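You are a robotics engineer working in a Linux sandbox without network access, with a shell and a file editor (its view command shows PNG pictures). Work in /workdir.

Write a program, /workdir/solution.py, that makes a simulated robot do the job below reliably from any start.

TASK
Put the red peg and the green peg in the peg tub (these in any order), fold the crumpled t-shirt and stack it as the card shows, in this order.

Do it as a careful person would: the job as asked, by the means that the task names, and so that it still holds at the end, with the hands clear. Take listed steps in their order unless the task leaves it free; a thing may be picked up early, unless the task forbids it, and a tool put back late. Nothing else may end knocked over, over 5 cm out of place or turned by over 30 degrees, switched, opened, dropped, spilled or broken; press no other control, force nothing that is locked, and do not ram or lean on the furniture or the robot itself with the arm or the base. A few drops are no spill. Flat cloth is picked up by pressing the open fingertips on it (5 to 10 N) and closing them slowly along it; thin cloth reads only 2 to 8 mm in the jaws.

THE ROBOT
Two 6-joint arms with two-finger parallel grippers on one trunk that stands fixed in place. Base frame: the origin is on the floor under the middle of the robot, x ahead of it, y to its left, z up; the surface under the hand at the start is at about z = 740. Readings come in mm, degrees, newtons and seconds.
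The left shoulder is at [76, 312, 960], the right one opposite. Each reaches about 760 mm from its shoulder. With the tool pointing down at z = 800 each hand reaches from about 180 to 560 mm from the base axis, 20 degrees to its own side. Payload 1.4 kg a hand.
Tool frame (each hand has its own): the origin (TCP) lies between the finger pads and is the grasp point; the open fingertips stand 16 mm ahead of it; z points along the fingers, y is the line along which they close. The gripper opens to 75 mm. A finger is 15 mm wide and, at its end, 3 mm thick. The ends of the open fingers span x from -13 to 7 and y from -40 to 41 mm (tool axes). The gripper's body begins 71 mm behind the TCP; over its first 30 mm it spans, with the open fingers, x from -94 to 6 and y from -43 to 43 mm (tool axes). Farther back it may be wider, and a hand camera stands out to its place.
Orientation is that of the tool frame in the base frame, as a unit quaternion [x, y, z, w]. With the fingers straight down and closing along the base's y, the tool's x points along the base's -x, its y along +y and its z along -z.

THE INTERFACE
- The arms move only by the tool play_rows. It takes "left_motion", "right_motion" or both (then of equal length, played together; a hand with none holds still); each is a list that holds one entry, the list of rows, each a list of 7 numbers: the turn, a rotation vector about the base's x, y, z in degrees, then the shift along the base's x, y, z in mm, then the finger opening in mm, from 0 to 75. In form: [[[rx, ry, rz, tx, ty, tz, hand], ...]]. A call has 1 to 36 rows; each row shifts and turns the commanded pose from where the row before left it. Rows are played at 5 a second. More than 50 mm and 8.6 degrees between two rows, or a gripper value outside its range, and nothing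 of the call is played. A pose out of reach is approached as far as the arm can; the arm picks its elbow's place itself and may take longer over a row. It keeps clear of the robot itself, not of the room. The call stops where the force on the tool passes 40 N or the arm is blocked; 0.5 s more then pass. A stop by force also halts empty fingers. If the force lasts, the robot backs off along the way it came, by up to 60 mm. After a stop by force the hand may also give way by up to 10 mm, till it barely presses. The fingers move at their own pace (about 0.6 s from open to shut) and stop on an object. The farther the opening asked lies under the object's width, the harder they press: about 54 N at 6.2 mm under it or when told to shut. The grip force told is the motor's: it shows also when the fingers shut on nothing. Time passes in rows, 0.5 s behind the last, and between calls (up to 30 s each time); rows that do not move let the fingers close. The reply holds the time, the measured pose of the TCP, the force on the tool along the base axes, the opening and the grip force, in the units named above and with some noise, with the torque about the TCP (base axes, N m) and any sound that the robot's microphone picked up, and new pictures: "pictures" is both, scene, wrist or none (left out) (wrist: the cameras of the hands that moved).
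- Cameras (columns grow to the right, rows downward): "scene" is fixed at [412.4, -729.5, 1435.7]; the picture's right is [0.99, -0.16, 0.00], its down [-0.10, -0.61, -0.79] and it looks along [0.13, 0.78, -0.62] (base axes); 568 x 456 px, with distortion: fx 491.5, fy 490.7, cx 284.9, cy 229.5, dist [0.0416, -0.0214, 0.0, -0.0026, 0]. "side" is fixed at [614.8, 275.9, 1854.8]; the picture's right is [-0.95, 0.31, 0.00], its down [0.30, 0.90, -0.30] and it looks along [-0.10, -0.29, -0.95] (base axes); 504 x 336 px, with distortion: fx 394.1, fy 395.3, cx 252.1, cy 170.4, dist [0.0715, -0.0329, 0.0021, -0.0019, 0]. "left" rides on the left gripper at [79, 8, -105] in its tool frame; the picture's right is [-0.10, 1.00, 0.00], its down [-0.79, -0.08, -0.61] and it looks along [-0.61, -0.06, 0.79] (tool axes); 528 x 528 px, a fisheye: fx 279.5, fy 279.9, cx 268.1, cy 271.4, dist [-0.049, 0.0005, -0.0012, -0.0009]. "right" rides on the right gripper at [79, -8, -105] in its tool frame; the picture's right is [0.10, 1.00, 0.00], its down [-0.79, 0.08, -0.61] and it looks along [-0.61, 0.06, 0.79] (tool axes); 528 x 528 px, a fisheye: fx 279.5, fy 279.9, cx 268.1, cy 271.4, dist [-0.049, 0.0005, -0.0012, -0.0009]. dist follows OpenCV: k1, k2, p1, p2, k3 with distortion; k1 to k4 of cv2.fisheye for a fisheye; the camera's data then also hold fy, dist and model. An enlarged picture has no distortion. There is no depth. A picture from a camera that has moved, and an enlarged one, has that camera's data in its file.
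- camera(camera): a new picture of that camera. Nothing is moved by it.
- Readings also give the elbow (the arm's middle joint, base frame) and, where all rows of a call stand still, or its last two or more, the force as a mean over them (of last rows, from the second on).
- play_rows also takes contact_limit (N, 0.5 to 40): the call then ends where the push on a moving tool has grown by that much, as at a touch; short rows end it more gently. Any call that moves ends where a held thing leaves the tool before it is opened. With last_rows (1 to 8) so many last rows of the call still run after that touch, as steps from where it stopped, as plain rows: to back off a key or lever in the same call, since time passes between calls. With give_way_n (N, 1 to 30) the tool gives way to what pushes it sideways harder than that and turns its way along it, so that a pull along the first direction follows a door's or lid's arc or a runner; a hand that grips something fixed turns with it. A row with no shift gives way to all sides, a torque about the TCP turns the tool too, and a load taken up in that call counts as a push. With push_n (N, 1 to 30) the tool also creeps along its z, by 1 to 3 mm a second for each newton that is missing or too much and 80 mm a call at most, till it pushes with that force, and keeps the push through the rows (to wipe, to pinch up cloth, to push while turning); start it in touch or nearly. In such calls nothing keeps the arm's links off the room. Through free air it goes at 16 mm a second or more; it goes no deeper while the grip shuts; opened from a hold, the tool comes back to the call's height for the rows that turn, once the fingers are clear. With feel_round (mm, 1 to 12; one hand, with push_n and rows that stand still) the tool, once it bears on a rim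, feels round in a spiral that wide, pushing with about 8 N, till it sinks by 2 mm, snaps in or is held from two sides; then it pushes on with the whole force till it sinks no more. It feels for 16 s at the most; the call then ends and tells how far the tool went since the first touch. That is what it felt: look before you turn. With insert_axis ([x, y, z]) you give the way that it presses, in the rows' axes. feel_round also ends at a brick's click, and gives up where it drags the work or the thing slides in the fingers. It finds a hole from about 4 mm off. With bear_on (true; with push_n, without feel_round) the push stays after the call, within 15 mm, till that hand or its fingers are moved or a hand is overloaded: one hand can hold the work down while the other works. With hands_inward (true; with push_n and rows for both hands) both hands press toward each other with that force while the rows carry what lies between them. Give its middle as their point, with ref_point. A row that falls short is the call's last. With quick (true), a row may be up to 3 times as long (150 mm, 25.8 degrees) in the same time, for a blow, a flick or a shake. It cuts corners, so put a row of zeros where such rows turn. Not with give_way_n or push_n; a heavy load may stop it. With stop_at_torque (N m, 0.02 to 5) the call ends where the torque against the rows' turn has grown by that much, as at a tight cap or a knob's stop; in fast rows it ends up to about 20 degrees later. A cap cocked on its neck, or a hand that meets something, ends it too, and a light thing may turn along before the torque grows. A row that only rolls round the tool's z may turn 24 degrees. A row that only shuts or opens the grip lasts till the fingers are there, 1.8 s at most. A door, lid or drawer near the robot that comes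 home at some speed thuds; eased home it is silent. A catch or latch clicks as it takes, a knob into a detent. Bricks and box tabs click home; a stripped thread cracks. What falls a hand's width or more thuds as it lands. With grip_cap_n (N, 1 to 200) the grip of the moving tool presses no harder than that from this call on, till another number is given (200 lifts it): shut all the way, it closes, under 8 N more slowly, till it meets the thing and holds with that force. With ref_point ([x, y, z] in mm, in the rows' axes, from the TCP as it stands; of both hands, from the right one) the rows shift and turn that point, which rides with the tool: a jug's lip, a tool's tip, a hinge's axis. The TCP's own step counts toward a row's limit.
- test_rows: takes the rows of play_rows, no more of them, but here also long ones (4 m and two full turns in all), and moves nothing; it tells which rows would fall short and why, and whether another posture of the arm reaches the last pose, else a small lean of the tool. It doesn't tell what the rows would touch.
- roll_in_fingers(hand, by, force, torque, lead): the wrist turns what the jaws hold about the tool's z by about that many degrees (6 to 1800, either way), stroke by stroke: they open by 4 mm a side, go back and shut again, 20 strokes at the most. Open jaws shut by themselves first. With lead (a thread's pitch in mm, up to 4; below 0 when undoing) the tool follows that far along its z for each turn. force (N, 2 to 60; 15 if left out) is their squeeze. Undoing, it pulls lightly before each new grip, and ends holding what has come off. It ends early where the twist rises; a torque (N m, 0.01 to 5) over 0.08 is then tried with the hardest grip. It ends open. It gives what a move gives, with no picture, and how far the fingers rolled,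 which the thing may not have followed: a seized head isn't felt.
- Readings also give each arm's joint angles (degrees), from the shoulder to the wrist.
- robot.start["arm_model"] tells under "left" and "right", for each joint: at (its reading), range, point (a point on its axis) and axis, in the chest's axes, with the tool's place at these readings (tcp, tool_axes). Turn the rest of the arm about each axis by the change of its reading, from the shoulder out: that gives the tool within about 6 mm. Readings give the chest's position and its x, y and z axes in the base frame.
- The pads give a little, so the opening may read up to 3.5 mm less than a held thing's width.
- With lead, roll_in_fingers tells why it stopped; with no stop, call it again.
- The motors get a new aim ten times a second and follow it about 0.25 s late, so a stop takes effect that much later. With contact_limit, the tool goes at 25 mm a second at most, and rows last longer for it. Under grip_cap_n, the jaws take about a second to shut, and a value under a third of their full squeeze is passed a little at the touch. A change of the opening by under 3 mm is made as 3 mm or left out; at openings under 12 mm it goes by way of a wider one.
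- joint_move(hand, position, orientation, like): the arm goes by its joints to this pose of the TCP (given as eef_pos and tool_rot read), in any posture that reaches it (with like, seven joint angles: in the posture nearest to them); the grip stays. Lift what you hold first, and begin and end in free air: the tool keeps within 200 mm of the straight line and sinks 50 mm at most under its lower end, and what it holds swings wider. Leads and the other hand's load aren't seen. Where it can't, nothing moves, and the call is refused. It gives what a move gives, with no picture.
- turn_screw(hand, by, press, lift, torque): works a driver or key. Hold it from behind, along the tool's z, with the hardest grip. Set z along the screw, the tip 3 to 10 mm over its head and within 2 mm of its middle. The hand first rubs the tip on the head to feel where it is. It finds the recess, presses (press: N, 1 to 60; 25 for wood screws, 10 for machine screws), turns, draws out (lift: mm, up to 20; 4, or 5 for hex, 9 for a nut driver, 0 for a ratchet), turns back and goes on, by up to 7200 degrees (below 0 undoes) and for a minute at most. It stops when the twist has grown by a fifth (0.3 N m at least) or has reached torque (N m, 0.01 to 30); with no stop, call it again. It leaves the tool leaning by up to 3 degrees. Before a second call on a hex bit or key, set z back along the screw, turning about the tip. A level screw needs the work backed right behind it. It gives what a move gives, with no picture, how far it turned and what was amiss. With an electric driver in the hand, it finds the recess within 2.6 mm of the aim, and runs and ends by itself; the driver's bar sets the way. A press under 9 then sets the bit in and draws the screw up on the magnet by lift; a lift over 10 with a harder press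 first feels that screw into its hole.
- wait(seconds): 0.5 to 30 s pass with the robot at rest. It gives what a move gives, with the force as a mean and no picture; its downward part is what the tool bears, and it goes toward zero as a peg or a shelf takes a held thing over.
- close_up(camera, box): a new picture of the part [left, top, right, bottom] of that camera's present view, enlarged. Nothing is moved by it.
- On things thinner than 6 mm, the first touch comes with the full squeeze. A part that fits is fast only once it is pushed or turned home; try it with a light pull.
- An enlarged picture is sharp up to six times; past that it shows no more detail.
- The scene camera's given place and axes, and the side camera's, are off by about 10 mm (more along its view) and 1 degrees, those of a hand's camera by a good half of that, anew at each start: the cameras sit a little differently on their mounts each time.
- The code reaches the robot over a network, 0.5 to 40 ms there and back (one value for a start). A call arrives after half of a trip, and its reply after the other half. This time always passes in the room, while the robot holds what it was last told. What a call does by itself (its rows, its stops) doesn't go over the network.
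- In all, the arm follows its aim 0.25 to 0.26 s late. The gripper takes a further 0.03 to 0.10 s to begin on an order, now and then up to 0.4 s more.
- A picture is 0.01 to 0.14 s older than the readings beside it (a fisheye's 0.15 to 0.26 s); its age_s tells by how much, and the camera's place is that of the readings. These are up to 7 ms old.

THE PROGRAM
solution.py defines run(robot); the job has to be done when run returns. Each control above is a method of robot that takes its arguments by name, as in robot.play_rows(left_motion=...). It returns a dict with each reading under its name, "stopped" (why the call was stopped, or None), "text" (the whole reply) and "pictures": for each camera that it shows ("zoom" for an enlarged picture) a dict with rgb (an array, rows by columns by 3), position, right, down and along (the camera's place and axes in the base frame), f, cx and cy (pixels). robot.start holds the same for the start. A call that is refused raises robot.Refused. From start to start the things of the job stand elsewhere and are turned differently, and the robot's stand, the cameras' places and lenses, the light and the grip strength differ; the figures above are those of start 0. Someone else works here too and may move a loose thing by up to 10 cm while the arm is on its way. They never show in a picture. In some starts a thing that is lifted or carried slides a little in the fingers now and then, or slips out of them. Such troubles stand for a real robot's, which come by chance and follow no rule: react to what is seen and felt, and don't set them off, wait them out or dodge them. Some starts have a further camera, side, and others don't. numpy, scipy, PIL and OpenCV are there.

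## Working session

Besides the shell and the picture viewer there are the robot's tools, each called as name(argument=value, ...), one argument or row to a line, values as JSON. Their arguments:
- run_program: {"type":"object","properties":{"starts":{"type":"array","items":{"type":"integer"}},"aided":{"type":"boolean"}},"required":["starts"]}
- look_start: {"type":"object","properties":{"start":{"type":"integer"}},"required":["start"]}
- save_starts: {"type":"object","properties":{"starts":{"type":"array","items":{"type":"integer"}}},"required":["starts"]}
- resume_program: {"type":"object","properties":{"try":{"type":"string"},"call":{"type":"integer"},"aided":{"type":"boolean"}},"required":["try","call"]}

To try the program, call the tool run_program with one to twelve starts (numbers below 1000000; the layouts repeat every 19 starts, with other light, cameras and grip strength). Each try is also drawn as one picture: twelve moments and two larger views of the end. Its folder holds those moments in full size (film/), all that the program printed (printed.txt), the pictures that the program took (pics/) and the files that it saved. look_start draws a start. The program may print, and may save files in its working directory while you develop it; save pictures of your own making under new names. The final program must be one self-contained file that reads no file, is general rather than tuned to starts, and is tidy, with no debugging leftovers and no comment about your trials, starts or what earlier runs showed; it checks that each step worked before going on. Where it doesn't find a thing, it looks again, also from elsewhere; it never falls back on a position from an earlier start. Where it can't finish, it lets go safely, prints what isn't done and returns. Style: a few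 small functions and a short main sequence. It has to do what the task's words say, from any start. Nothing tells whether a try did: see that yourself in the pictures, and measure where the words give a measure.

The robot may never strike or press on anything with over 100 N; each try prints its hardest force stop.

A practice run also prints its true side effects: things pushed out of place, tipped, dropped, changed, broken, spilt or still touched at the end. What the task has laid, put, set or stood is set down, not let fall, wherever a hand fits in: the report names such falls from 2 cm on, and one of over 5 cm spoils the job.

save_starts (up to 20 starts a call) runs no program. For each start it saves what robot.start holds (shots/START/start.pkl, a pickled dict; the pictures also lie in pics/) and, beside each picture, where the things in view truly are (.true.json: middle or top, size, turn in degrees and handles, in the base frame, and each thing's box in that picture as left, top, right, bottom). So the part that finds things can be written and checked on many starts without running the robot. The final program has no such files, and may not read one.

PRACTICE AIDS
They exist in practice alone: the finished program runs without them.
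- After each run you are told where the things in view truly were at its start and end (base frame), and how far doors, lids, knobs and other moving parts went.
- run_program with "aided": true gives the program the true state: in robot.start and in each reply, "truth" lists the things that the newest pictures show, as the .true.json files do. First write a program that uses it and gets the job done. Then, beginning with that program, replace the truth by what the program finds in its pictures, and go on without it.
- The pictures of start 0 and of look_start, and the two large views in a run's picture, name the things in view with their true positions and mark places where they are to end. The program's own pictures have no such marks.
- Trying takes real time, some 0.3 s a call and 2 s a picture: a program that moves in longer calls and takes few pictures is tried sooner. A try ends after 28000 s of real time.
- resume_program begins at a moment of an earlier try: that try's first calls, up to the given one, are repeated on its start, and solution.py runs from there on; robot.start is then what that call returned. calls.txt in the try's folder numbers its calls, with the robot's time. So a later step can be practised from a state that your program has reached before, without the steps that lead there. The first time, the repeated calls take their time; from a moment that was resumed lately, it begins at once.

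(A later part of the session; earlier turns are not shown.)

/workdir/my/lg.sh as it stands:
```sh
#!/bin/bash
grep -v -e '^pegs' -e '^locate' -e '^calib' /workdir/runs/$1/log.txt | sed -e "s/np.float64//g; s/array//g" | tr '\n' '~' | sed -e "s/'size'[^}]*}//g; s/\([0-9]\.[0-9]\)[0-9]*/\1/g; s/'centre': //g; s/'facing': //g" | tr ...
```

View /workdir/my/a.png

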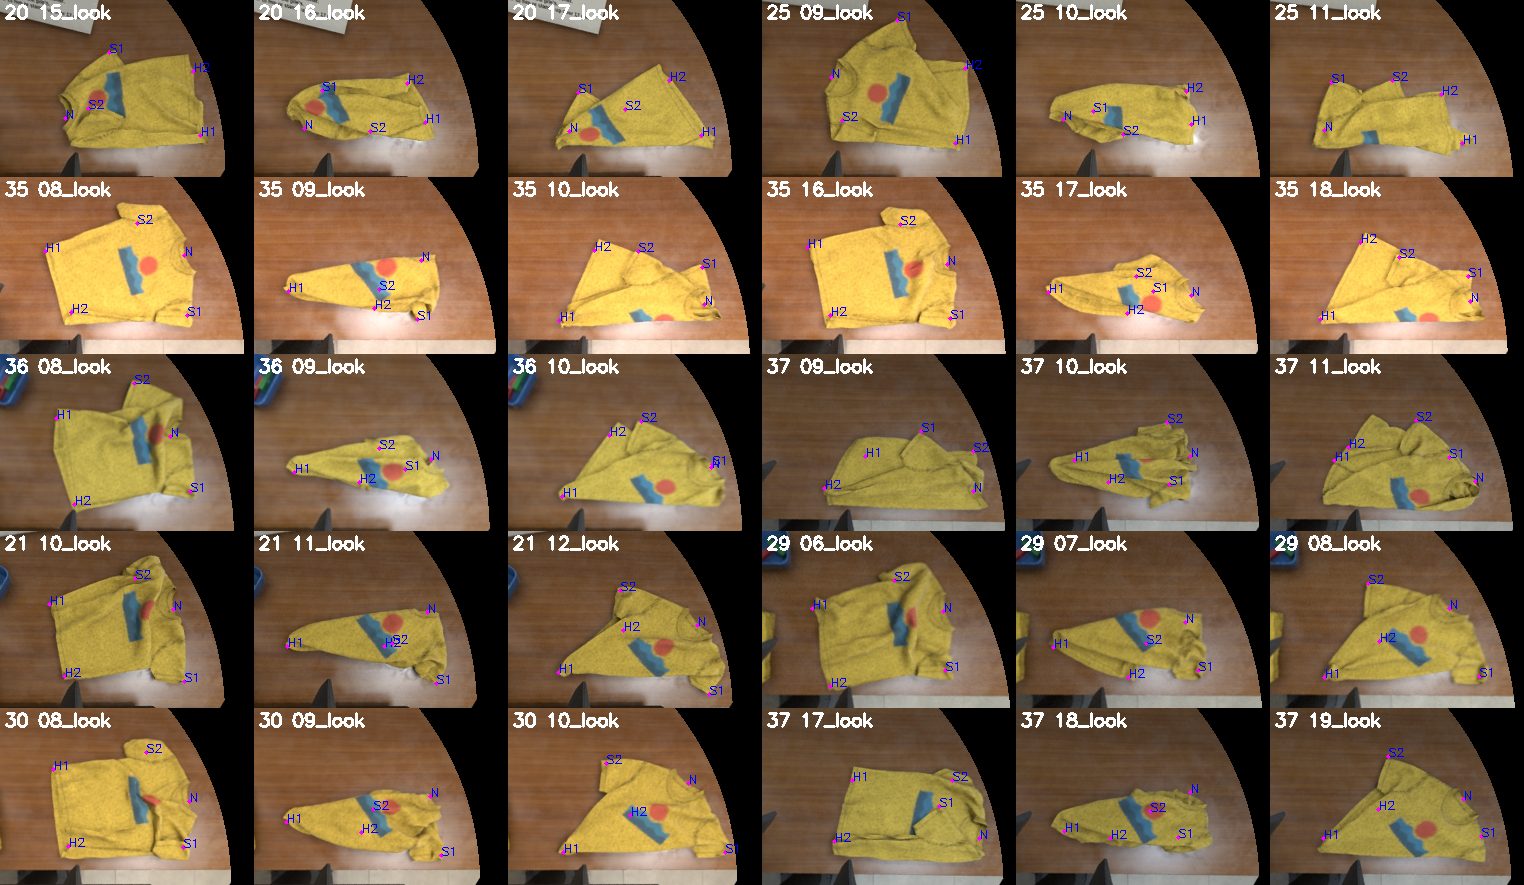

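```bash
cd /workdir; cat my/kin.py | sed -n 1,119p; ls runs/036_start*/ | head -60; ls my/old
```

```text
import itertools

import cv2
import numpy as np
from scipy import ndimage, optimize, stats
from scipy.spatial.transform import Rotation as Rot

TABLE = 740.0
BASE = {'left': np.array([60.0, 300.0, 960.0]), 'right': np.array([60.0, -300.0, 960.0])}
UP = np.array([0.0, 0.0, 1.0])
OPEN = 75.0
EASY_STRETCH = 502.0
TIP = np.array([0.0, 0.0, 16.0])
HAND_CORNERS = np.array([[79, 0, -121], [-94, 43, -100], [-94, -43, -100], [6, 43, -100], [6, -43, -100]])
HAND_SKIN = np.array([[x, side * y, z] for xs, y, z in (((-13, 7), 26, 0), ((-41, 7), 33, -30), ((-69, 7), 40, -60), ((-94, 6), 43, -87), ((97,), 25, -115))
                      for x in xs for side in (-1, 1)])


# ---------------------------------------------------------------- geometry of the arms

def unit(v):
    return v / np.maximum(np.linalg.norm(v, axis=-1, keepdims=True), 1e-9)


def length(v):
    return np.linalg.norm(v, axis=-1)


def heading(v):
    return np.degrees(np.arctan2(v[1], v[0]))


def way(angle):
    return np.array([np.cos(np.radians(angle)), np.sin(np.radians(angle))])


def wrap(angle):
    return (angle + 180) % 360 - 180


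def at(xy, height):
    return np.array([xy[0], xy[1], TABLE + height])


def turn(vector):
    """The matrix of a rotation vector in degrees."""
    return cv2.Rodrigues(np.radians(vector))[0]


def tool(yaw, tilt=0.0, lean=0.0):
    """Tool axes: fingers down, tipped by tilt toward the heading yaw, closing across that heading."""
    return turn(yaw * UP) @ turn([0, -tilt, 0]) @ turn([lean, 0, 0]) @ np.diag([-1.0, 1.0, -1.0])


def bearing(hand, pos):
    return heading(np.asarray(pos)[:2] - BASE[hand][:2])


def posture(hand, tip, rot):
    """The arm's angles for a pose of the fingertips (swing, shoulder, bend, pitch, lean, roll) and its stretch."""
    x, z = rot[:, 0], rot[:, 2]
    wrist = tip - 182.3 * z - 44.0 * x - BASE[hand]
    swing = np.arctan2(wrist[1], wrist[0])
    out, side = np.array([np.cos(swing), np.sin(swing), 0]), np.array([-np.sin(swing), np.cos(swing), 0])
    pitch = np.arctan2(z @ out, -z[2])
    ahead = np.cos(pitch) * out + np.sin(pitch) * UP
    far, high = wrist @ out - 20 - 74 * np.sin(pitch), wrist[2] + 74 * np.cos(pitch)
    span = np.hypot(far, high)
    bend = np.arccos(max(-1, min(1, (span ** 2 - 264 ** 2 - 252.2 ** 2) / (2 * 264 * 252.2))))
    shoulder = np.arctan2(far, high) - np.arctan2(252.2 * np.sin(bend), 264 + 252.2 * np.cos(bend))
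    return *np.degrees([swing, shoulder, bend, pitch, np.arcsin(z @ side), np.arctan2(-rot[:, 1] @ ahead, -x @ ahead)]), span


def slack(hand, tip, rot, stretch=514):
    """How far a pose of the fingertips lies inside the arm's limits (degrees; 2 mm count as one)."""
    swing, shoulder, bend, pitch, lean, roll, span = posture(hand, tip, rot)
    parts = tip + HAND_CORNERS @ rot.T
    return min(110 - abs(swing), shoulder + 60, 115 - shoulder, 143 - bend, 87 - abs(166.2 - pitch - shoulder - bend),
               75 - abs(lean), 116 - abs(roll), (stretch - span) / 2, np.max([parts[:, 0] - 176, abs(parts[:, 1]) - 450, parts[:, 2] - 925], 0).min() / 2)


def within_reach(hand, tip, rot):
    """The tool axes, rolled back and pitched no more than the arm needs to bring the fingertips to tip."""
    axis = np.r_[way(bearing(hand, tip) - 90), 0]

    def pitched(pitch):
        axes = turn(pitch * axis) @ rot
        roll = posture(hand, tip, axes)[5]
        return axes @ turn((roll - np.clip(roll, -112, 112)) * UP)

    room = lambda pitch: min(2, slack(hand, tip, pitched(pitch), EASY_STRETCH))
    if room(0) >= 2:
        return pitched(0)
    best = max(sorted(range(-60, 131, 10), key=abs), key=room)
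    for step in np.sign(best) * np.array([5, 2.5, 1.2, 0.6]):
        best -= step * (room(best - step) >= 2)
    return pitched(best)


def bent(hand, pos, rot, errors):
    """The true pose of the tool, from the pose read and its errors (turn and shift, in the arm's own plane)."""
    plane = turn(bearing(hand, pos) * UP)
    return pos + plane @ errors[3:6], turn(plane @ errors[:3]) @ rot


def crowding(tip, rot, blocks):
    """How deep the hand would stand in the things on the table."""
    parts = tip + HAND_SKIN @ rot.T
    return sum(np.minimum(8 - block.distance(parts[:, :2]), TABLE + block.size[2] + 8 - parts[:, 2]).max().clip(0) for block in blocks)


def stance(hand, tip, along, strict, blocks=(), steepest=40, leans=(0, -8, 8, -16, 16), tilt=0):
    """The cost and the turn (yaw, tilt, lean) of the easiest way to bring the fingertips to tip, closing across the heading along."""
    ahead, best = bearing(hand, tip), (np.inf, None)
    turns = itertools.product(ahead + np.arange(-110, 111, 10), range(-20, steepest + 1, 5), leans)
    for cost, *turned in sorted((strict * wrap(2 * (y - along)) ** 2 / 240 + abs(y - ahead) / 20 + abs(t - tilt) / 2 + abs(l), y, t, l) for y, t, l in turns):
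        if cost < min(best[0], 110) and slack(hand, tip - 8 * UP, tool(*turned)) >= 3:
            best = min(best, (cost + 2 * crowding(tip, tool(*turned), blocks), turned))
    return best
runs/036_start0/:
calls.txt
film.png
k01_look.pkl
k02_look.pkl
k03_look.pkl
k04_look.pkl
k05_look.pkl
k06_look.pkl
k07_look.pkl
k08_look.pkl
k09_strip.pkl
k10_strip.pkl
k11_drawn.pkl
k12_drawn.pkl
k13_end.pkl
k14_end.pkl
log.txt
printed.txt
rig.pkl
solution.py

runs/036_start1/:
calls.txt
film.png
k01_look.pkl
k02_look.pkl
k03_look.pkl
k04_look.pkl
k05_look.pkl
k06_look.pkl
k07_look.pkl
k08_look.pkl
k09_look.pkl
k10_look.pkl
k11_look.pkl
k12_look.pkl
k13_end.pkl
k14_end.pkl
log.txt
printed.txt
rig.pkl
solution.py

runs/036_start11/:
calls.txt
film.png
k01_look.pkl
k02_look.pkl
k03_look.pkl
k04_look.pkl
k05_look.pkl
k06_look.pkl
k07_look.pkl
k08_strip.pkl
k09_strip.pkl
k10_end.pkl
k11_end.pkl
log.txt
printed.txt
coll_033.py
dev.py
fold_028.py
fold_032.py
fold_033.py
fold_035.py
fold_036.py
fold_037.py
fold_045.py
fold_051.py
fold_052.py
kin.py
lib.py
m2_035.py
m2_051.py
m2_052.py
pegs_033.py
rig.py
see.py
shirt_032.py
shirt_033.py
shirt_035.py
shirt_037.py
solution_052.py
spread_028.py
spread_031.py
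spread_032.py
spread_033.py
spread_035.py
spread_036.py
spread_037.py
spread_051.py
spread_052.py
```

```bash
cd /workdir; sed -n '/^def lay_/,$p;/^def turn_over/,/^$/p' my/old/spread_036.py | head -120; R=runs/036_start; ls -d ${R}*; H=3 G="(150,-760),(680,0)" python3 my/show.py 3.2 9 ${R}0/k0[5-8]_look* ${R}1/k0[5-9]_look* ${R}11/k0[4-7]_look* ${R}[2-9]/k0[5-9]_look*
```

```text
def turn_over(rig, shirt, flat, hem, near_x, blocks):
    """Hangs the shirt from its hem and its far shoulder, so that the side beyond them falls in, and lays it down the other way up with that fold at near_x; tells whether the hands got hold of it."""
    shoulder = flat.place((HALF_WIDTH, shirt.sides(flat, [HALF_WIDTH], 0)[0, 1]))
    if not take_edges(rig, {'left': hem, 'right': (shoulder, -flat.axes[1])}, blocks, 26, 36):
        return False
    left_y = min(-110, free_y(blocks, 480) - 60)
    gap = stretch(rig, 400, left_y)
    log('turn', hem, shoulder, gap and round(gap), SLACK, DRAG, near_x)  # dev
    laid = gap and carry(rig, [(near_x + ahead, height) for ahead, height in LAY], gap - SLACK, left_y, 200)
    rig.let_go(BASE, 32, None if laid else 60)
    return True

def lay_face_down(rig, blocks):
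    """Spreads the shirt by its ends and turns it over till it lies face down with its near side in; gives it and where it lies, or None."""
    trailing = None
    for count in range(LIMIT[0]):
        LIMIT[0] -= 1  # dev
        shirt = see_shirt(rig, blocks, 'look')
        shape, misfit, flat = shirt.recognise()
        ends = {hand: shirt.edge(shirt.tips(way(90 * side))[0]) for hand, side in SIDES.items()}
        if shape == 'flat' and near_side_folded(shirt, flat):
            return shirt, flat
        if shape == 'flat':
            hem = flat.place((HALF_WIDTH - 6, shirt.sides(flat, [HALF_WIDTH - 6], 0)[0, 0]))
            done = turn_over(rig, shirt, flat, (hem, flat.axes[1]), 265 if shirt.shows_print else 245, blocks)
        elif shape == 'diagonal':
            done = turn_over(rig, shirt, flat, ends['left'], 238, blocks)
        else:
            done = trailing and length(ends['left'][0] - ends['right'][0]) > 420 and spread_out(rig, ends, blocks)
        if done:
            trailing = None
            continue
        tips, side = shirt.tips(way(90 * SIDES[trailing] if trailing else -50 - 7 * (count % 3))), 'right'
        if shape in ('yokeless', 'mirrored'):
            hem = 1 if shape == 'yokeless' else -1
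            tips, side = [shirt.corner(flat.place((158 * hem, 0)), (hem, -1) @ flat.axes), *tips], 'left'
        elif not trailing and shirt.area < 60000:
            tips, side = shirt.tips(way(-90)), 'left'
        string_out(rig, shirt, tips, side, blocks)
        trailing = other(side)
runs/036_start0
runs/036_start1
runs/036_start11
runs/036_start12
runs/036_start15
runs/036_start17
runs/036_start2
runs/036_start3
runs/036_start4
runs/036_start6
runs/036_start7
runs/036_start8
```

View /workdir/my/a.png

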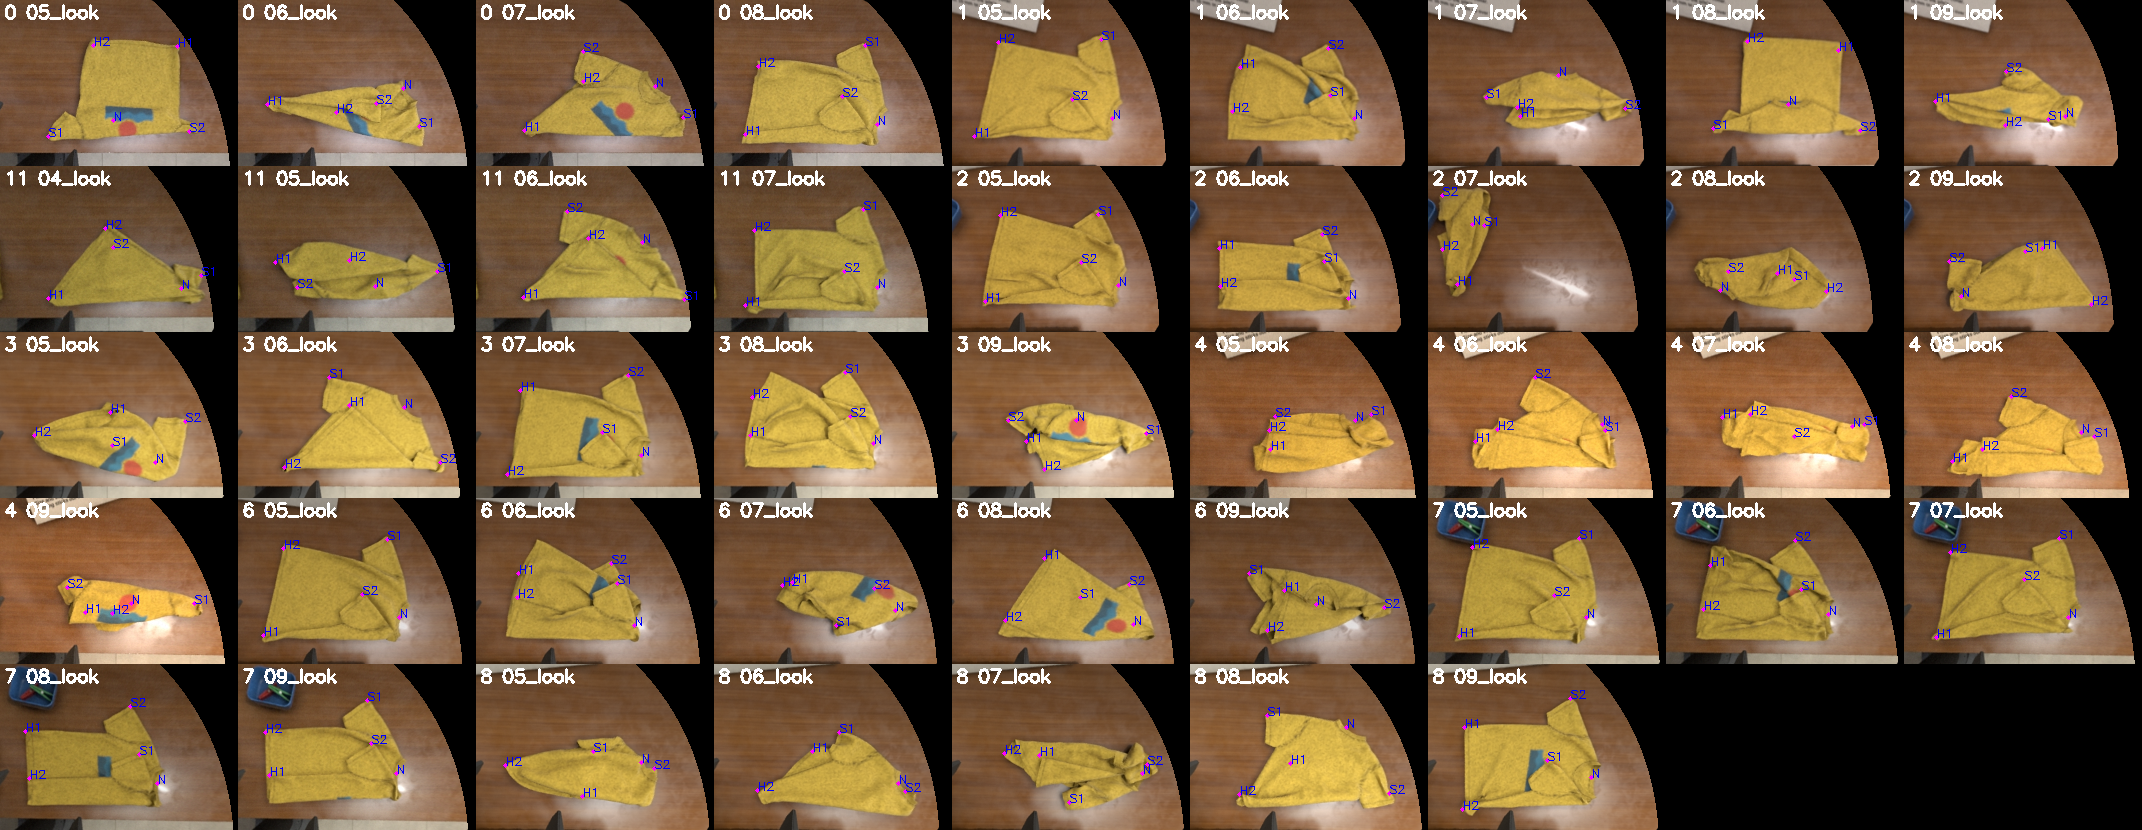

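```bash
cd /workdir; cat my/pv.py my/score2.py; for r in 051 052 053; do for d in runs/${r}_start*; do grep -E '^(held|over|smooth|NEAT|## [0-9]+ pile)' $d/log.txt | cut -c1-170 | awk -v d=${d#runs/} '/^held/{f=1} f{print d, $0}'; done; done | grep -v '## ' | head -100
```

```text
"""pv.py RUN starts [n]: last n pile views in the pile's true frame with the pile's true outline"""
import sys,glob,pickle,re,os
exec(''.join(open(f'/workdir/my/{n}.py').read() for n in ('kin','see')))
sys.path.insert(0,'/workdir/my'); import cam, json
run=sys.argv[1]; ims=[]; names=[]; n=int(sys.argv[3]) if len(sys.argv)>3 else 1
for s in sys.argv[2].split(','):
    fs=sorted(glob.glob(f'/workdir/runs/{run}_start{s}/k*_pile.pkl'))[-n:]
    for f in fs:
        d=pickle.load(open(f,'rb')); v=View.__new__(View); vars(v).update(d['view']); b=d['blocks'][0]
        c=b['centre']; G=Grid(c-170,c+170,0.85)
        im=np.ascontiguousarray(v.above(G,52)[0][::-1,::-1]); px=lambda q:tuple(np.int32(np.array(G.shape)-1-G.cells(np.array(q)[:2]))[::-1].tolist())
        box=[c+np.array(o)@b['axes'] for o in((118,95),(118,-95),(-111,-95),(-111,95))]
        cv2.polylines(im,[np.array([px(q) for q in box])],True,(0,0,255),1)
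        if t:=d.get('truth'):
            cv2.polylines(im,[np.array([px(q) for q in t['corners']])],True,(255,0,255),1)
            for nm,q in zip(('H1','H2','S1','S2','N'),t['own_corners']+[t['neck']]):
                cv2.circle(im,px(q),2,(255,0,255),-1); cv2.putText(im,nm,px(q),0,.4,(0,0,255),1)
        ims.append(im[:400,:400]); names.append(s+' '+f.split('/')[-1][1:-4])
cam.sheet(ims,4,'/workdir/my/a.png',names)
"""score2.py RUN starts: truth after each smoothing, in the frame of the pile's top shirt"""
import sys,glob,ast,numpy as np,cv2
for s in sys.argv[2].split(','):
    A_=open(f'/workdir/runs/{sys.argv[1]}_start{s}/log.txt').read().split('\n')
    for i,l in enumerate(A_):
        if not l.startswith('[{'): continue
        a,b=l.split('}] [{'); t=ast.literal_eval(a+'}]')[0]; p=max(ast.literal_eval('[{'+b),key=lambda q:q['centre'][2])
        f=np.radians(p['yaw']+90); A=np.array([[np.cos(f),np.sin(f)],[-np.sin(f),np.cos(f)]]); own=lambda q:((np.array(q)[...,:2]-p['centre'][:2])@A.T).round().astype(int)
        c=own(t['corners']); print(s,'dev',(c-np.sign(c)*(114.5,94.5)).round().astype(int).tolist(),'neck',own(t['neck']),t['neck'][2],'top',t['top_z'],'own',own(t['own_corners']).tolist(),'|',A_[i-2],A_[i-1])
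051_start1 held [ -1.9 117.5] -3 99 319.53831487212005
051_start1 over [[-106.0, 122.0], [-98.0, 112.0]] sun [10.7  1.5] 2044 waves [(array([-41.9,   9.6]), 4852, 92)]
051_start1 over [[-107.0, 128.0], [-96.0, 118.0]] sun [14.6 13.7] 2064 waves [(array([-41.2,   9.9]), 5384, 95)]
051_start10 held [  2.1 124.1] 0 104 317.70540529330935
051_start10 over [[-113.0, 109.0], [-99.0, 92.0]] sun [-12.6 -21.7] 1628 waves [(array([-60.1, -28.4]), 4012, 92)]
051_start10 over [[-123.0, 104.0], [-99.0, 94.0]] sun [-16.8 -19.8] 1796 waves [(array([-70.6, -17.9]), 5324, 88)]
051_start13 held [  2.1 116.4] 0 100 318.67804165102456
051_start13 over [[-102.0, 121.0], [-97.0, 94.0]] sun [ 10.1 -11.2] 1860 waves [(array([-41.2,  -2.8]), 4384, 91), (array([263.6, -20.2]), 668, 76)]
051_start13 over [[-110.0, 122.0], [-90.0, 105.0]] sun [6.4 7. ] 1864 waves [(array([-47.7,   7. ]), 5056, 91), (array([263.9, -21.1]), 620, 71)]
051_start14 held [  1.6 114.1] 0 99 324.50355892927433
051_start14 over [[-99.0, 130.0], [-90.0, 101.0]] sun [21.2 -2.4] 1884 waves [(array([-31.9,   4.8]), 4784, 91)]
051_start14 over [[-101.0, 134.0], [-86.0, 111.0]] sun [21.8 11.6] 1840 waves [(array([-31.8,  10.2]), 5108, 91)]
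051_start16 held [  3. 122.] 1 101 320.72790182541104
051_start16 over [[-110.0, 126.0], [-108.0, 97.0]] sun [ 8.2 -8.2] 1660 waves [(array([-39.7,  15.6]), 3112, 90)]
051_start16 over [[-119.0, 125.0], [-102.0, 113.0]] sun [ 6.7 15.2] 1772 waves [(array([-46. ,  12.7]), 4820, 92)]
051_start18 held [ -1.7 117.2] -4 97 322.33653634193206
051_start18 over [[-96.0, 129.0], [-90.0, 102.0]] sun [18.1 -5.9] 1888 waves [(array([-35.2,  -2.4]), 5284, 94)]
051_start18 over [[-99.0, 132.0], [-86.0, 107.0]] sun [17.1  3.4] 1948 waves [(array([-37.7,  -1.4]), 5664, 95)]
051_start5 held [  6.5 124.6] 2 104 319.84467519411646
051_start5 over [[-108.0, 119.0], [-99.0, 106.0]] sun [-1.  -5.8] 1868 waves [(array([-53. , -15.9]), 5388, 94)]
051_start5 over [[-109.0, 118.0], [-101.0, 109.0]] sun [-2.9 -3.9] 1804 waves [(array([-57. , -10.1]), 5684, 92)]
052_start0 held [ -0.4 118.6] -2 100 318.96744308532874
052_start0 over [[-1.0, 11.0], [2.0, 5.0]] sun [ 12. -29.] skew 5
052_start0 over [[9.0, 9.0], [9.0, 2.0]] sun [  9.8 -19.1] skew 3
052_start0 smooth False 1.13
052_start0 over [[13.0, 7.0], [10.0, 5.0]] sun [  4.8 -15.9] skew 3
052_start0 smooth False 1.11
052_start0 over [[13.0, 7.0], [10.0, 5.0]] sun [  4.8 -15.9] skew 3
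052_start12 held [  2.7 121.2] -1 102 313.5322099666178
052_start12 over [[1.0, 9.0], [0.0, -3.0]] sun [  0.9 -15.1] skew 2
052_start12 over [[9.0, 3.0], [-3.0, 2.0]] sun [-3.7 -7.6] skew 1
052_start12 smooth True 1.14
052_start12 over [[9.0, 3.0], [-3.0, 2.0]] sun [-3.7 -7.6] skew 1
052_start15 held [  6.2 126.1] 2 108 317.2194562177862
052_start15 over [[-12.0, 11.0], [8.0, 10.0]] sun [ 16.1 -19.4] skew 1
052_start15 over [[2.0, 13.0], [5.0, 10.0]] sun [  7.6 -19.8] skew -5
052_start15 smooth False 1.12
052_start15 over [[5.0, 15.0], [4.0, 7.0]] sun [  1.  -23.2] skew -4
052_start15 smooth False 1.11
052_start15 over [[5.0, 15.0], [4.0, 7.0]] sun [  1.  -23.2] skew -4
052_start3 held [  0.1 121.1] -1 101 317.0763726891776
052_start3 over [[-2.0, 18.0], [4.0, 1.0]] sun [ 11.6 -25.2] skew -5
052_start3 over [[6.0, 15.0], [3.0, 6.0]] sun [  8.6 -21.5] skew -4
052_start3 smooth False 1.21
052_start3 over [[6.0, 15.0], [3.0, 6.0]] sun [  8.6 -21.5] skew -4
052_start4 held [  1.9 122.7] 0 103 314.81505881435737
052_start4 over [[-1.0, 11.0], [8.0, -7.0]] sun [ 15.9 -20.9] skew 2
052_start4 over [[5.0, 6.0], [4.0, -0.0]] sun [ 9.3 -7.8] skew 1
052_start4 smooth True 1.18
052_start4 over [[5.0, 6.0], [4.0, -0.0]] sun [ 9.3 -7.8] skew 1
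052_start6 held [  6.  124.6] 3 99 330.0687179233584
052_start6 over [[-12.0, -7.0], [-18.0, 6.0]] sun [ 35.3 -14.1] skew 1
052_start6 over [[-4.0, -7.0], [-18.0, 16.0]] sun [27.1 -1.8] skew 0
052_start6 smooth False 1.15
052_start6 over [[-4.0, -7.0], [-18.0, 16.0]] sun [27.1 -1.8] skew 0
052_start7 held [  4.2 128.8] 1 105 315.83969267904155
052_start7 over [[-0.0, 7.0], [1.0, -9.0]] sun [  5.2 -23.4] skew 4
052_start7 over [[12.0, -0.0], [-6.0, 4.0]] sun [-6.1 -7.9] skew 3
052_start7 smooth True 1.16
052_start7 over [[12.0, -0.0], [-6.0, 4.0]] sun [-6.1 -7.9] skew 3
052_start8 held [ -1.4 120.6] -1 101 324.2756808863485
052_start8 over [[3.0, -2.0], [0.0, 10.0]] sun [ -1.2 -14.3] skew 1
052_start8 over [[15.0, 1.0], [-4.0, 11.0]] sun [-11.3 -16.7] skew 3
052_start8 smooth False 0.99
052_start8 over [[15.0, 1.0], [-6.0, 10.0]] sun [-18.  -18.1] skew 3
052_start8 smooth False 1.00
053_start21 held [ -0.6 123.6] -4 100 318.7390379145523
053_start21 over [[5.0, -7.0], [-2.0, 4.0]] sun [-11.6   4.6] skew 0 collar 4
053_start21 over [[8.0, -3.0], [-1.0, 3.0]] sun [-14.   -1.7] skew 1 collar 1
053_start21 smooth True 0.87
053_start24 held [ -1.2 123.9] -2 105 319.94391303675445
053_start24 over [[7.0, 16.0], [5.0, 1.0]] sun [  2. -23.] skew 1 collar -21
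053_start24 over [[11.0, 11.0], [5.0, 8.0]] sun [  0.1 -12.1] skew -3 collar -19
053_start24 smooth True 1.04
053_start30 held [  3.8 126.9] 0 106 318.020250271811
053_start30 over [[2.0, 8.0], [6.0, 7.0]] sun [  5.4 -14.5] skew -7 collar -29
053_start30 over [[9.0, 4.0], [-4.0, 13.0]] sun [-3.3 -7.4] skew -4 collar -16
053_start30 smooth True 1.08
053_start30 over [[9.0, 4.0], [-4.0, 13.0]] sun [-3.3 -7.4] skew -4 collar -16
053_start30 NEAT
053_start33 held [  2.7 124.7] 2 103 324.13867976337
053_start33 over [[13.0, 7.0], [2.0, 5.0]] sun [-3.7 -4.3] skew 0 collar -4
053_start33 over [[19.0, 5.0], [4.0, 12.0]] sun [-4.5  5.9] skew 2 collar 9
053_start33 smooth False 1.03
```

```bash
cd /workdir; python3 my/score2.py 053 21,24,30,33; python3 my/score2.py 052 0,3,4,6,7,8,12,15; python3 my/pv.py 053 21,24,30,33 3
```

```text
21 dev [[-28, -4], [-2, -10], [0, 12], [-12, 14]] neck [105  -8] 783.0 top 818.0 own [[49, 33], [43, -38], [10, 26], [17, -42]] | over [[8.0, -3.0], [-1.0, 3.0]] sun [-14.   -1.7] skew 1 collar 1 smooth True 0.87
24 dev [[-16, -12], [12, -2], [-4, 0], [16, 14]] neck [117 -32] 780.0 top 814.0 own [[42, 31], [42, -83], [5, 21], [23, -33]] | over [[11.0, 11.0], [5.0, 8.0]] sun [  0.1 -12.1] skew -3 collar -19 smooth True 1.04
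30 dev [[-24, -20], [-2, 4], [-2, -4], [2, 12]] neck [ 97 -31] 783.0 top 817.0 own [[39, 40], [60, -78], [-1, 40], [4, -19]] | over [[9.0, 4.0], [-4.0, 13.0]] sun [-3.3 -7.4] skew -4 collar -16 smooth True 1.08
33 dev [[-20, 0], [-4, 2], [-10, 0], [2, 30]] neck [108   1] 783.0 top 812.0 own [[50, 45], [20, -86], [31, 62], [6, -32]] | over [[19.0, 5.0], [4.0, 12.0]] sun [-4.5  5.9] skew 2 collar 9 smooth False 1.03
0 dev [[-18, -12], [8, -10], [6, -14], [18, 8]] neck [119 -21] 776.0 top 817.0 own [[36, 8], [41, -59], [20, 46], [37, -45]] | over [[9.0, 9.0], [9.0, 2.0]] sun [  9.8 -19.1] skew 3 smooth False 1.13
0 dev [[-22, -10], [4, -6], [2, -12], [26, 26]] neck [117 -18] 779.0 top 816.0 own [[32, 10], [37, -57], [17, 49], [33, -42]] | over [[13.0, 7.0], [10.0, 5.0]] sun [  4.8 -15.9] skew 3 smooth False 1.11
3 dev [[18, -2], [8, 8], [0, -4], [-2, -24]] neck [111 -24] 783.0 top 812.0 own [[64, 26], [65, -26], [56, 49], [7, -37]] | over [[6.0, 15.0], [3.0, 6.0]] sun [  8.6 -21.5] skew -4 smooth False 1.21
4 dev [[-10, -14], [8, -4], [20, -10], [-4, 10]] neck [99 -6] 783.0 top 816.0 own [[62, 33], [73, -40], [25, 58], [16, -49]] | over [[5.0, 6.0], [4.0, -0.0]] sun [ 9.3 -7.8] skew 1 smooth True 1.18
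6 dev [[-42, 2], [20, 6], [26, 24], [-30, 32]] neck [ 30 -22] 783.0 top 821.0 own [[60, 63], [63, -17], [52, 49], [39, -22]] | over [[-4.0, -7.0], [-18.0, 16.0]] sun [27.1 -1.8] skew 0 smooth False 1.15
7 dev [[-30, -12], [2, -6], [14, 2], [-8, 22]] neck [92 -5] 783.0 top 813.0 own [[52, 23], [65, -28], [12, 54], [-10, -36]] | over [[12.0, -0.0], [-6.0, 4.0]] sun [-6.1 -7.9] skew 3 smooth True 1.16
8 dev [[-30, -18], [-10, -14], [2, 4], [12, 32]] neck [107 -13] 783.0 top 813.0 own [[43, 108], [50, -30], [14, 22], [-10, -46]] | over [[15.0, 1.0], [-4.0, 11.0]] sun [-11.3 -16.7] skew 3 smooth False 0.99
8 dev [[-90, 22], [-18, -12], [4, -4], [8, 34]] neck [ 98 -11] 783.0 top 813.0 own [[23, 107], [44, -31], [6, 25], [-16, -48]] | over [[15.0, 1.0], [-6.0, 10.0]] sun [-18.  -18.1] skew 3 smooth False 1.00
12 dev [[-18, -12], [4, -8], [14, -4], [-6, 2]] neck [100  -8] 783.0 top 811.0 own [[61, 31], [73, -41], [42, 61], [-3, -42]] | over [[9.0, 3.0], [-3.0, 2.0]] sun [-3.7 -7.6] skew 1 smooth True 1.14
15 dev [[28, 10], [10, 4], [-12, -8], [4, -48]] neck [106 -39] 783.0 top 813.0 own [[79, 53], [76, -56], [39, 60], [-12, -56]] | over [[2.0, 13.0], [5.0, 10.0]] sun [  7.6 -19.8] skew -5 smooth False 1.12
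15 dev [[20, 6], [4, 0], [-14, -8], [-2, -48]] neck [102 -40] 783.0 top 812.0 own [[74, 51], [71, -60], [32, 57], [-17, -62]] | over [[5.0, 15.0], [4.0, 7.0]] sun [  1.  -23.2] skew -4 smooth False 1.11
```

View /workdir/my/a.png

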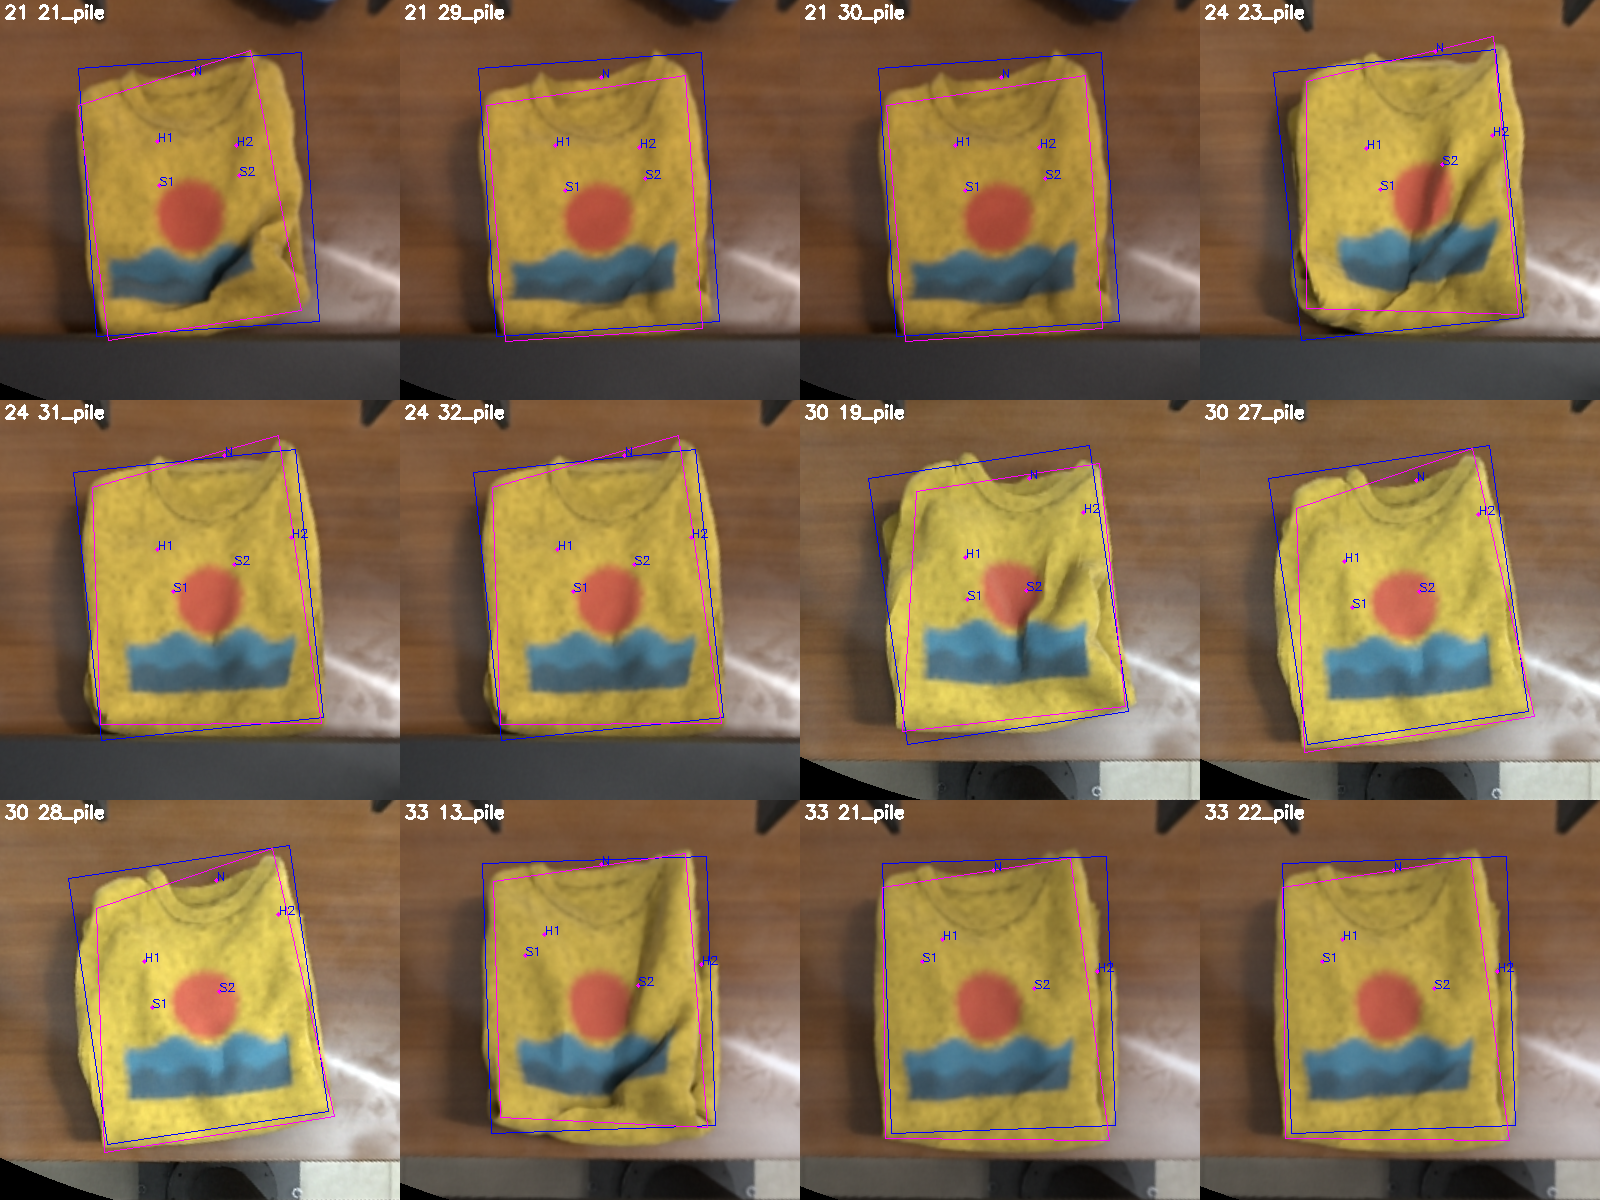

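```bash
cd /workdir; for rs in 052_start{0,3,4,6,7,8,12,15} 053_start{21,24,30,33}; do echo "== $rs"; awk '/^held/{exit} /^near/{n=$0} /^far /{f=$0; nn=n} /^strip/{s=$0} /^packet/{p=$0} END{print nn; print f; print s; print p}' runs/$rs/log.txt | sed 's/np.float64//g' | cut -c1-260; done
```

```text
== 052_start0
near [[-94, -97, -99, -101, -102, -105, -103, -97, -91, -90], [158, 158, 160, 162, 162, 160, 206, 237, 224, 167]] [[5, 7, 6, 7, 4, 3, 2, 1, 0, 0, -1, -2], [406, 413, 425, 414, 412, 415, 422, 434, 423, 416, 409, 400]]
far {'left': (-103.4464545407339), 'right': (82.0)} 244
strip [[-90, -96, -99, -101, -103, -105, -103, -97, -93, -80], [73, 74, 73, 77, 79, 79, 79, 83, 85, 81]]
packet [376.2 -60.5] [ 365.8 -169.8  -91.5] 0.158 186 [[-110, -107, -101, -92, -85, -80, -83, -47], [99, 100, 97, 93, 86, 83, 78, 70]] [[103, 98, 99, 98, 102, 99], [299, 320, 309, 316, 330, 311]]
== 052_start3
near [[-82, -87, -92, -93, -95, -96, -95, -96, -96, -97], [160, 159, 160, 159, 161, 162, 203, 235, 248, 193]] [[47, -3, 0, 0, 0, -2, 0, -1, 0, 1, 0, 1], [405, 415, 422, 412, 412, 417, 427, 440, 430, 424, 417, 407]]
far {'left': (-95.89083446321591), 'right': (86.10916553678409)} 245
strip [[-92, -93, -96, -95, -97, -96, -95, -95, -94, -89], [69, 73, 76, 81, 84, 86, 87, 90, 92, 93]]
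packet [375.2 -88. ] [ 371.6 -194.   -91.4] 0.117 187 [[-94, -97, -96, -96, -91, -88, -83, -47], [89, 96, 91, 92, 92, 91, 92, 82]] [[98, 99, 101, 100, 103, 109], [300, 318, 307, 310, 323, 323]]
== 052_start4
near [[-60, -68, -74, -80, -82, -84, -86, -86, -86, -89], [156, 158, 160, 162, 162, 162, 206, 246, 242, 182]] [[257, 46, 0, 2, 1, 0, 0, 0, 1, 2, 3, 2], [399, 410, 420, 411, 404, 406, 413, 426, 422, 412, 405, 398]]
far {'left': (-84.14148892921396), 'right': (97.85851107078604)} 254
strip [[-66, -72, -76, -80, -82, -82, -84, -84, -82, -79], [98, 98, 100, 100, 98, 96, 94, 96, 92, 86]]
packet [391.7 -62.5] [ 399.2 -170.3  -89.9] 0.152 187 [[-96, -97, -97, -97, -95, -93, -95, -65], [81, 98, 96, 92, 86, 80, 68, 68]] [[104, 102, 102, 102, 106, 112], [314, 316, 306, 312, 322, 262]]
== 052_start6
near [[-98, -100, -100, -100, -102, -102, -100, -101, -100, -100], [157, 159, 161, 162, 163, 161, 201, 209, 225, 180]] [[-10, -8, -3, 0, 0, 1, 1, 0, -1, 0, -1, -2], [415, 422, 431, 422, 421, 424, 429, 440, 429, 420, 411, 402]]
far {'left': (-102.64179658995153), 'right': (82.0)} 220
strip [[-98, -96, -94, -94, -94, -95, -92, -91, -90, -87], [77, 74, 69, 71, 73, 74, 76, 76, 78, 78]]
packet [385.3 -85. ] [ 385.8 -191.3  -87.6] 0.129 181 [[-87, -86, -88, -89, -88, -88, -91, -66], [92, 95, 96, 92, 89, 80, 71, 67]] [[100, 99, 98, 100, 99, 98], [312, 329, 325, 328, 343, 288]]
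== 052_start7
near [[-78, -83, -90, -93, -96, -97, -96, -95, -92, -93], [144, 157, 161, 161, 162, 163, 210, 231, 238, 180]] [[75, 0, 0, 0, 0, 0, -1, -1, -1, 0, 0, 0], [400, 406, 415, 404, 402, 406, 419, 433, 424, 416, 409, 402]]
far {'left': (-96.90612754283949), 'right': (85.09387245716051)} 241
strip [[-82, -85, -92, -95, -98, -99, -98, -97, -92, -91], [74, 77, 80, 81, 82, 83, 84, 83, 83, 78]]
packet [394.4 -77.9] [ 398.2 -184.2  -88.7] 0.172 187 [[-95, -96, -95, -91, -90, -87, -85, -44], [72, 99, 98, 94, 89, 86, 76, 69]] [[101, 103, 104, 107, 109, 112], [303, 317, 304, 309, 327, 314]]
== 052_start8
near [[-105, -103, -102, -103, -103, -99, -95, -91, -89, -87], [157, 159, 160, 162, 162, 162, 204, 228, 220, 187]] [[0, 0, 0, -1, -1, -2, -4, -2, -2, -1, -1, -1], [401, 417, 428, 420, 421, 424, 430, 441, 431, 423, 412, 404]]
far {'left': (-99.6784120213667), 'right': (82.3215879786333)} 223
strip [[-99, -99, -99, -102, -102, -100, -95, -93, -91, -85], [71, 70, 69, 69, 72, 74, 78, 77, 79, 79]]
packet [366.1 -76.5] [ 357.3 -187.6  -93.3] 0.132 183 [[-93, -93, -96, -92, -90, -90, -79, -53], [85, 94, 92, 90, 85, 83, 78, 74]] [[103, 101, 101, 102, 100, 99], [305, 322, 316, 322, 336, 327]]
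== 052_start12
near [[-75, -84, -87, -89, -90, -90, -89, -89, -88, -88], [160, 160, 159, 160, 160, 160, 208, 236, 248, 189]] [[86, 5, 0, 0, 0, 0, -1, -2, -1, 0, 1, 4], [398, 409, 419, 410, 405, 408, 417, 433, 422, 418, 413, 406]]
far {'left': (-90.27025786082689), 'right': (91.72974213917311)} 254
strip [[-75, -84, -86, -89, -91, -90, -89, -87, -86, -83], [86, 85, 82, 83, 86, 87, 89, 90, 91, 91]]
packet [388.2 -72.4] [ 378.9 -177.4  -94.1] 0.173 187 [[-92, -96, -96, -94, -94, -90, -92, 30], [89, 99, 95, 90, 86, 82, 78, 62]] [[102, 102, 102, 101, 101, 107], [297, 305, 297, 308, 328, 314]]
== 052_start15
near [[-96, -101, -101, -103, -101, -98, -95, -90, -84, -76], [159, 159, 161, 161, 161, 166, 217, 246, 246, 184]] [[-4, -4, -1, 0, 0, 0, 0, 0, -2, -2, 0, 0], [328, 411, 421, 412, 407, 408, 413, 429, 431, 421, 416, 406]]
far {'left': (-98.30140999169164), 'right': (83.69859000830836)} 260
strip [[-103, -106, -104, -105, -102, -98, -95, -89, -84, -75], [81, 83, 85, 86, 88, 89, 87, 83, 82, 79]]
packet [395.  -58.2] [ 386.4 -175.2  -90.6] 0.178 195 [[-99, -99, -98, -94, -94, -91, -77, -55], [60, 106, 103, 99, 95, 92, 70, 68]] [[106, 104, 105, 107, 111, 114], [306, 320, 305, 313, 331, 283]]
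== 053_start21
near [[-83, -88, -91, -92, -95, -92, -92, -91, -88, -85], [156, 159, 162, 162, 163, 164, 196, 225, 217, 154]] [[44, -3, 0, 0, 0, 0, 0, 0, 0, 0, 0, 3], [405, 416, 424, 420, 411, 415, 422, 435, 425, 419, 412, 399]]
far {'left': (-92.56233517815353), 'right': (92.43766482184647)} 230
strip [[-79, -82, -83, -86, -89, -84, -82, -79, -74, -69], [76, 79, 82, 83, 88, 90, 92, 93, 101, 104]]
packet [393.  -86.1] [ 386.  -194.2  -96.5] 0.137 181 [[-90, -99, -96, -92, -93, -89, -87, -50], [86, 90, 89, 87, 84, 83, 83, 66]] [[110, 103, 99, 100, 98, 101], [309, 324, 313, 317, 330, 315]]
== 053_start24
near [[-108, -109, -111, -113, -112, -111, -110, -107, -106, -104], [158, 160, 162, 161, 162, 164, 208, 224, 207, 165]] [[1, 2, 2, 1, 1, 0, 0, 1, 1, 1, 0, 0], [417, 421, 429, 433, 417, 419, 423, 434, 425, 417, 410, 400]]
far {'left': (-111.52576439118458), 'right': (86.0)} 221
strip [[-107, -109, -110, -113, -111, -109, -108, -102, -99, -97], [77, 78, 79, 80, 82, 82, 81, 81, 82, 83]]
packet [368.7 -75.3] [ 355.9 -177.4  -96. ] 0.101 197 [[-95, -101, -105, -100, -97, -87, -84, -47], [96, 98, 98, 97, 96, 92, 88, 85]] [[106, 107, 108, 101, 99, 98], [305, 318, 328, 316, 319, 330]]
== 053_start30
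near [[-97, -99, -97, -97, -95, -96, -94, -95, -93, -88], [159, 160, 161, 162, 162, 164, 207, 237, 210, 162]] [[9, 6, 5, 4, 1, 0, 0, -1, -2, -1, -2, 0], [410, 415, 420, 426, 417, 417, 420, 427, 433, 419, 412, 405]]
far {'left': (-95.97375819506347), 'right': (89.02624180493653)} 235
strip [[-99, -101, -97, -98, -96, -96, -94, -95, -92, -84], [78, 76, 77, 77, 79, 81, 83, 85, 86, 84]]
packet [404.2 -65.8] [ 406.1 -173.9  -95.7] 0.133 197 [[-99, -102, -101, -98, -95, -90, -84, -52], [92, 100, 100, 99, 96, 92, 77, 74]] [[103, 104, 104, 107, 106, 108], [309, 319, 315, 314, 322, 322]]
== 053_start33
near [[-86, -89, -90, -91, -95, -96, -93, -91, -89, -92], [158, 158, 163, 163, 164, 162, 202, 234, 236, 180]] [[14, 1, 2, 1, 0, -2, 0, 0, 0, 2, 1, 1], [405, 413, 423, 415, 414, 418, 427, 441, 427, 419, 411, 402]]
far {'left': (-94.90302532823398), 'right': (90.09697467176602)} 244
strip [[-84, -89, -90, -90, -93, -95, -92, -89, -87, -82], [77, 82, 86, 88, 88, 90, 91, 91, 91, 88]]
packet [375.  -84.6] [ 369.  -185.6  -88.4] 0.129 183 [[-92, -93, -91, -90, -87, -84, -85, -51], [91, 97, 94, 93, 92, 87, 81, 74]] [[103, 104, 104, 101, 98, 99], [305, 324, 315, 319, 336, 325]]
```

```bash
cd /workdir; fs=""; for rs in 052_start{4,12,15,3} 053_start{21,24,30,33}; do d=runs/$rs; p=$(ls $d/k*_packet.pkl | head -1); n=$(basename $p | cut -c2-3); l=$(ls $d/k*_look.pkl | awk -v n=$n '{split($0,a,"/k"); if (substr(a[2],1,2)+0 < n+0) x=$0} END{print x}'); s=$(ls $d/k*_strip.pkl | awk -v n=$n '{split($0,a,"/k"); if (substr(a[2],1,2)+0 < n+0) x=$0} END{print x}'); fs="$fs $l $s"; done; H=3 G="(200,-640),(640,-60)" python3 my/show.py 1.45 4 $fs
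```

```text
(no output)
```

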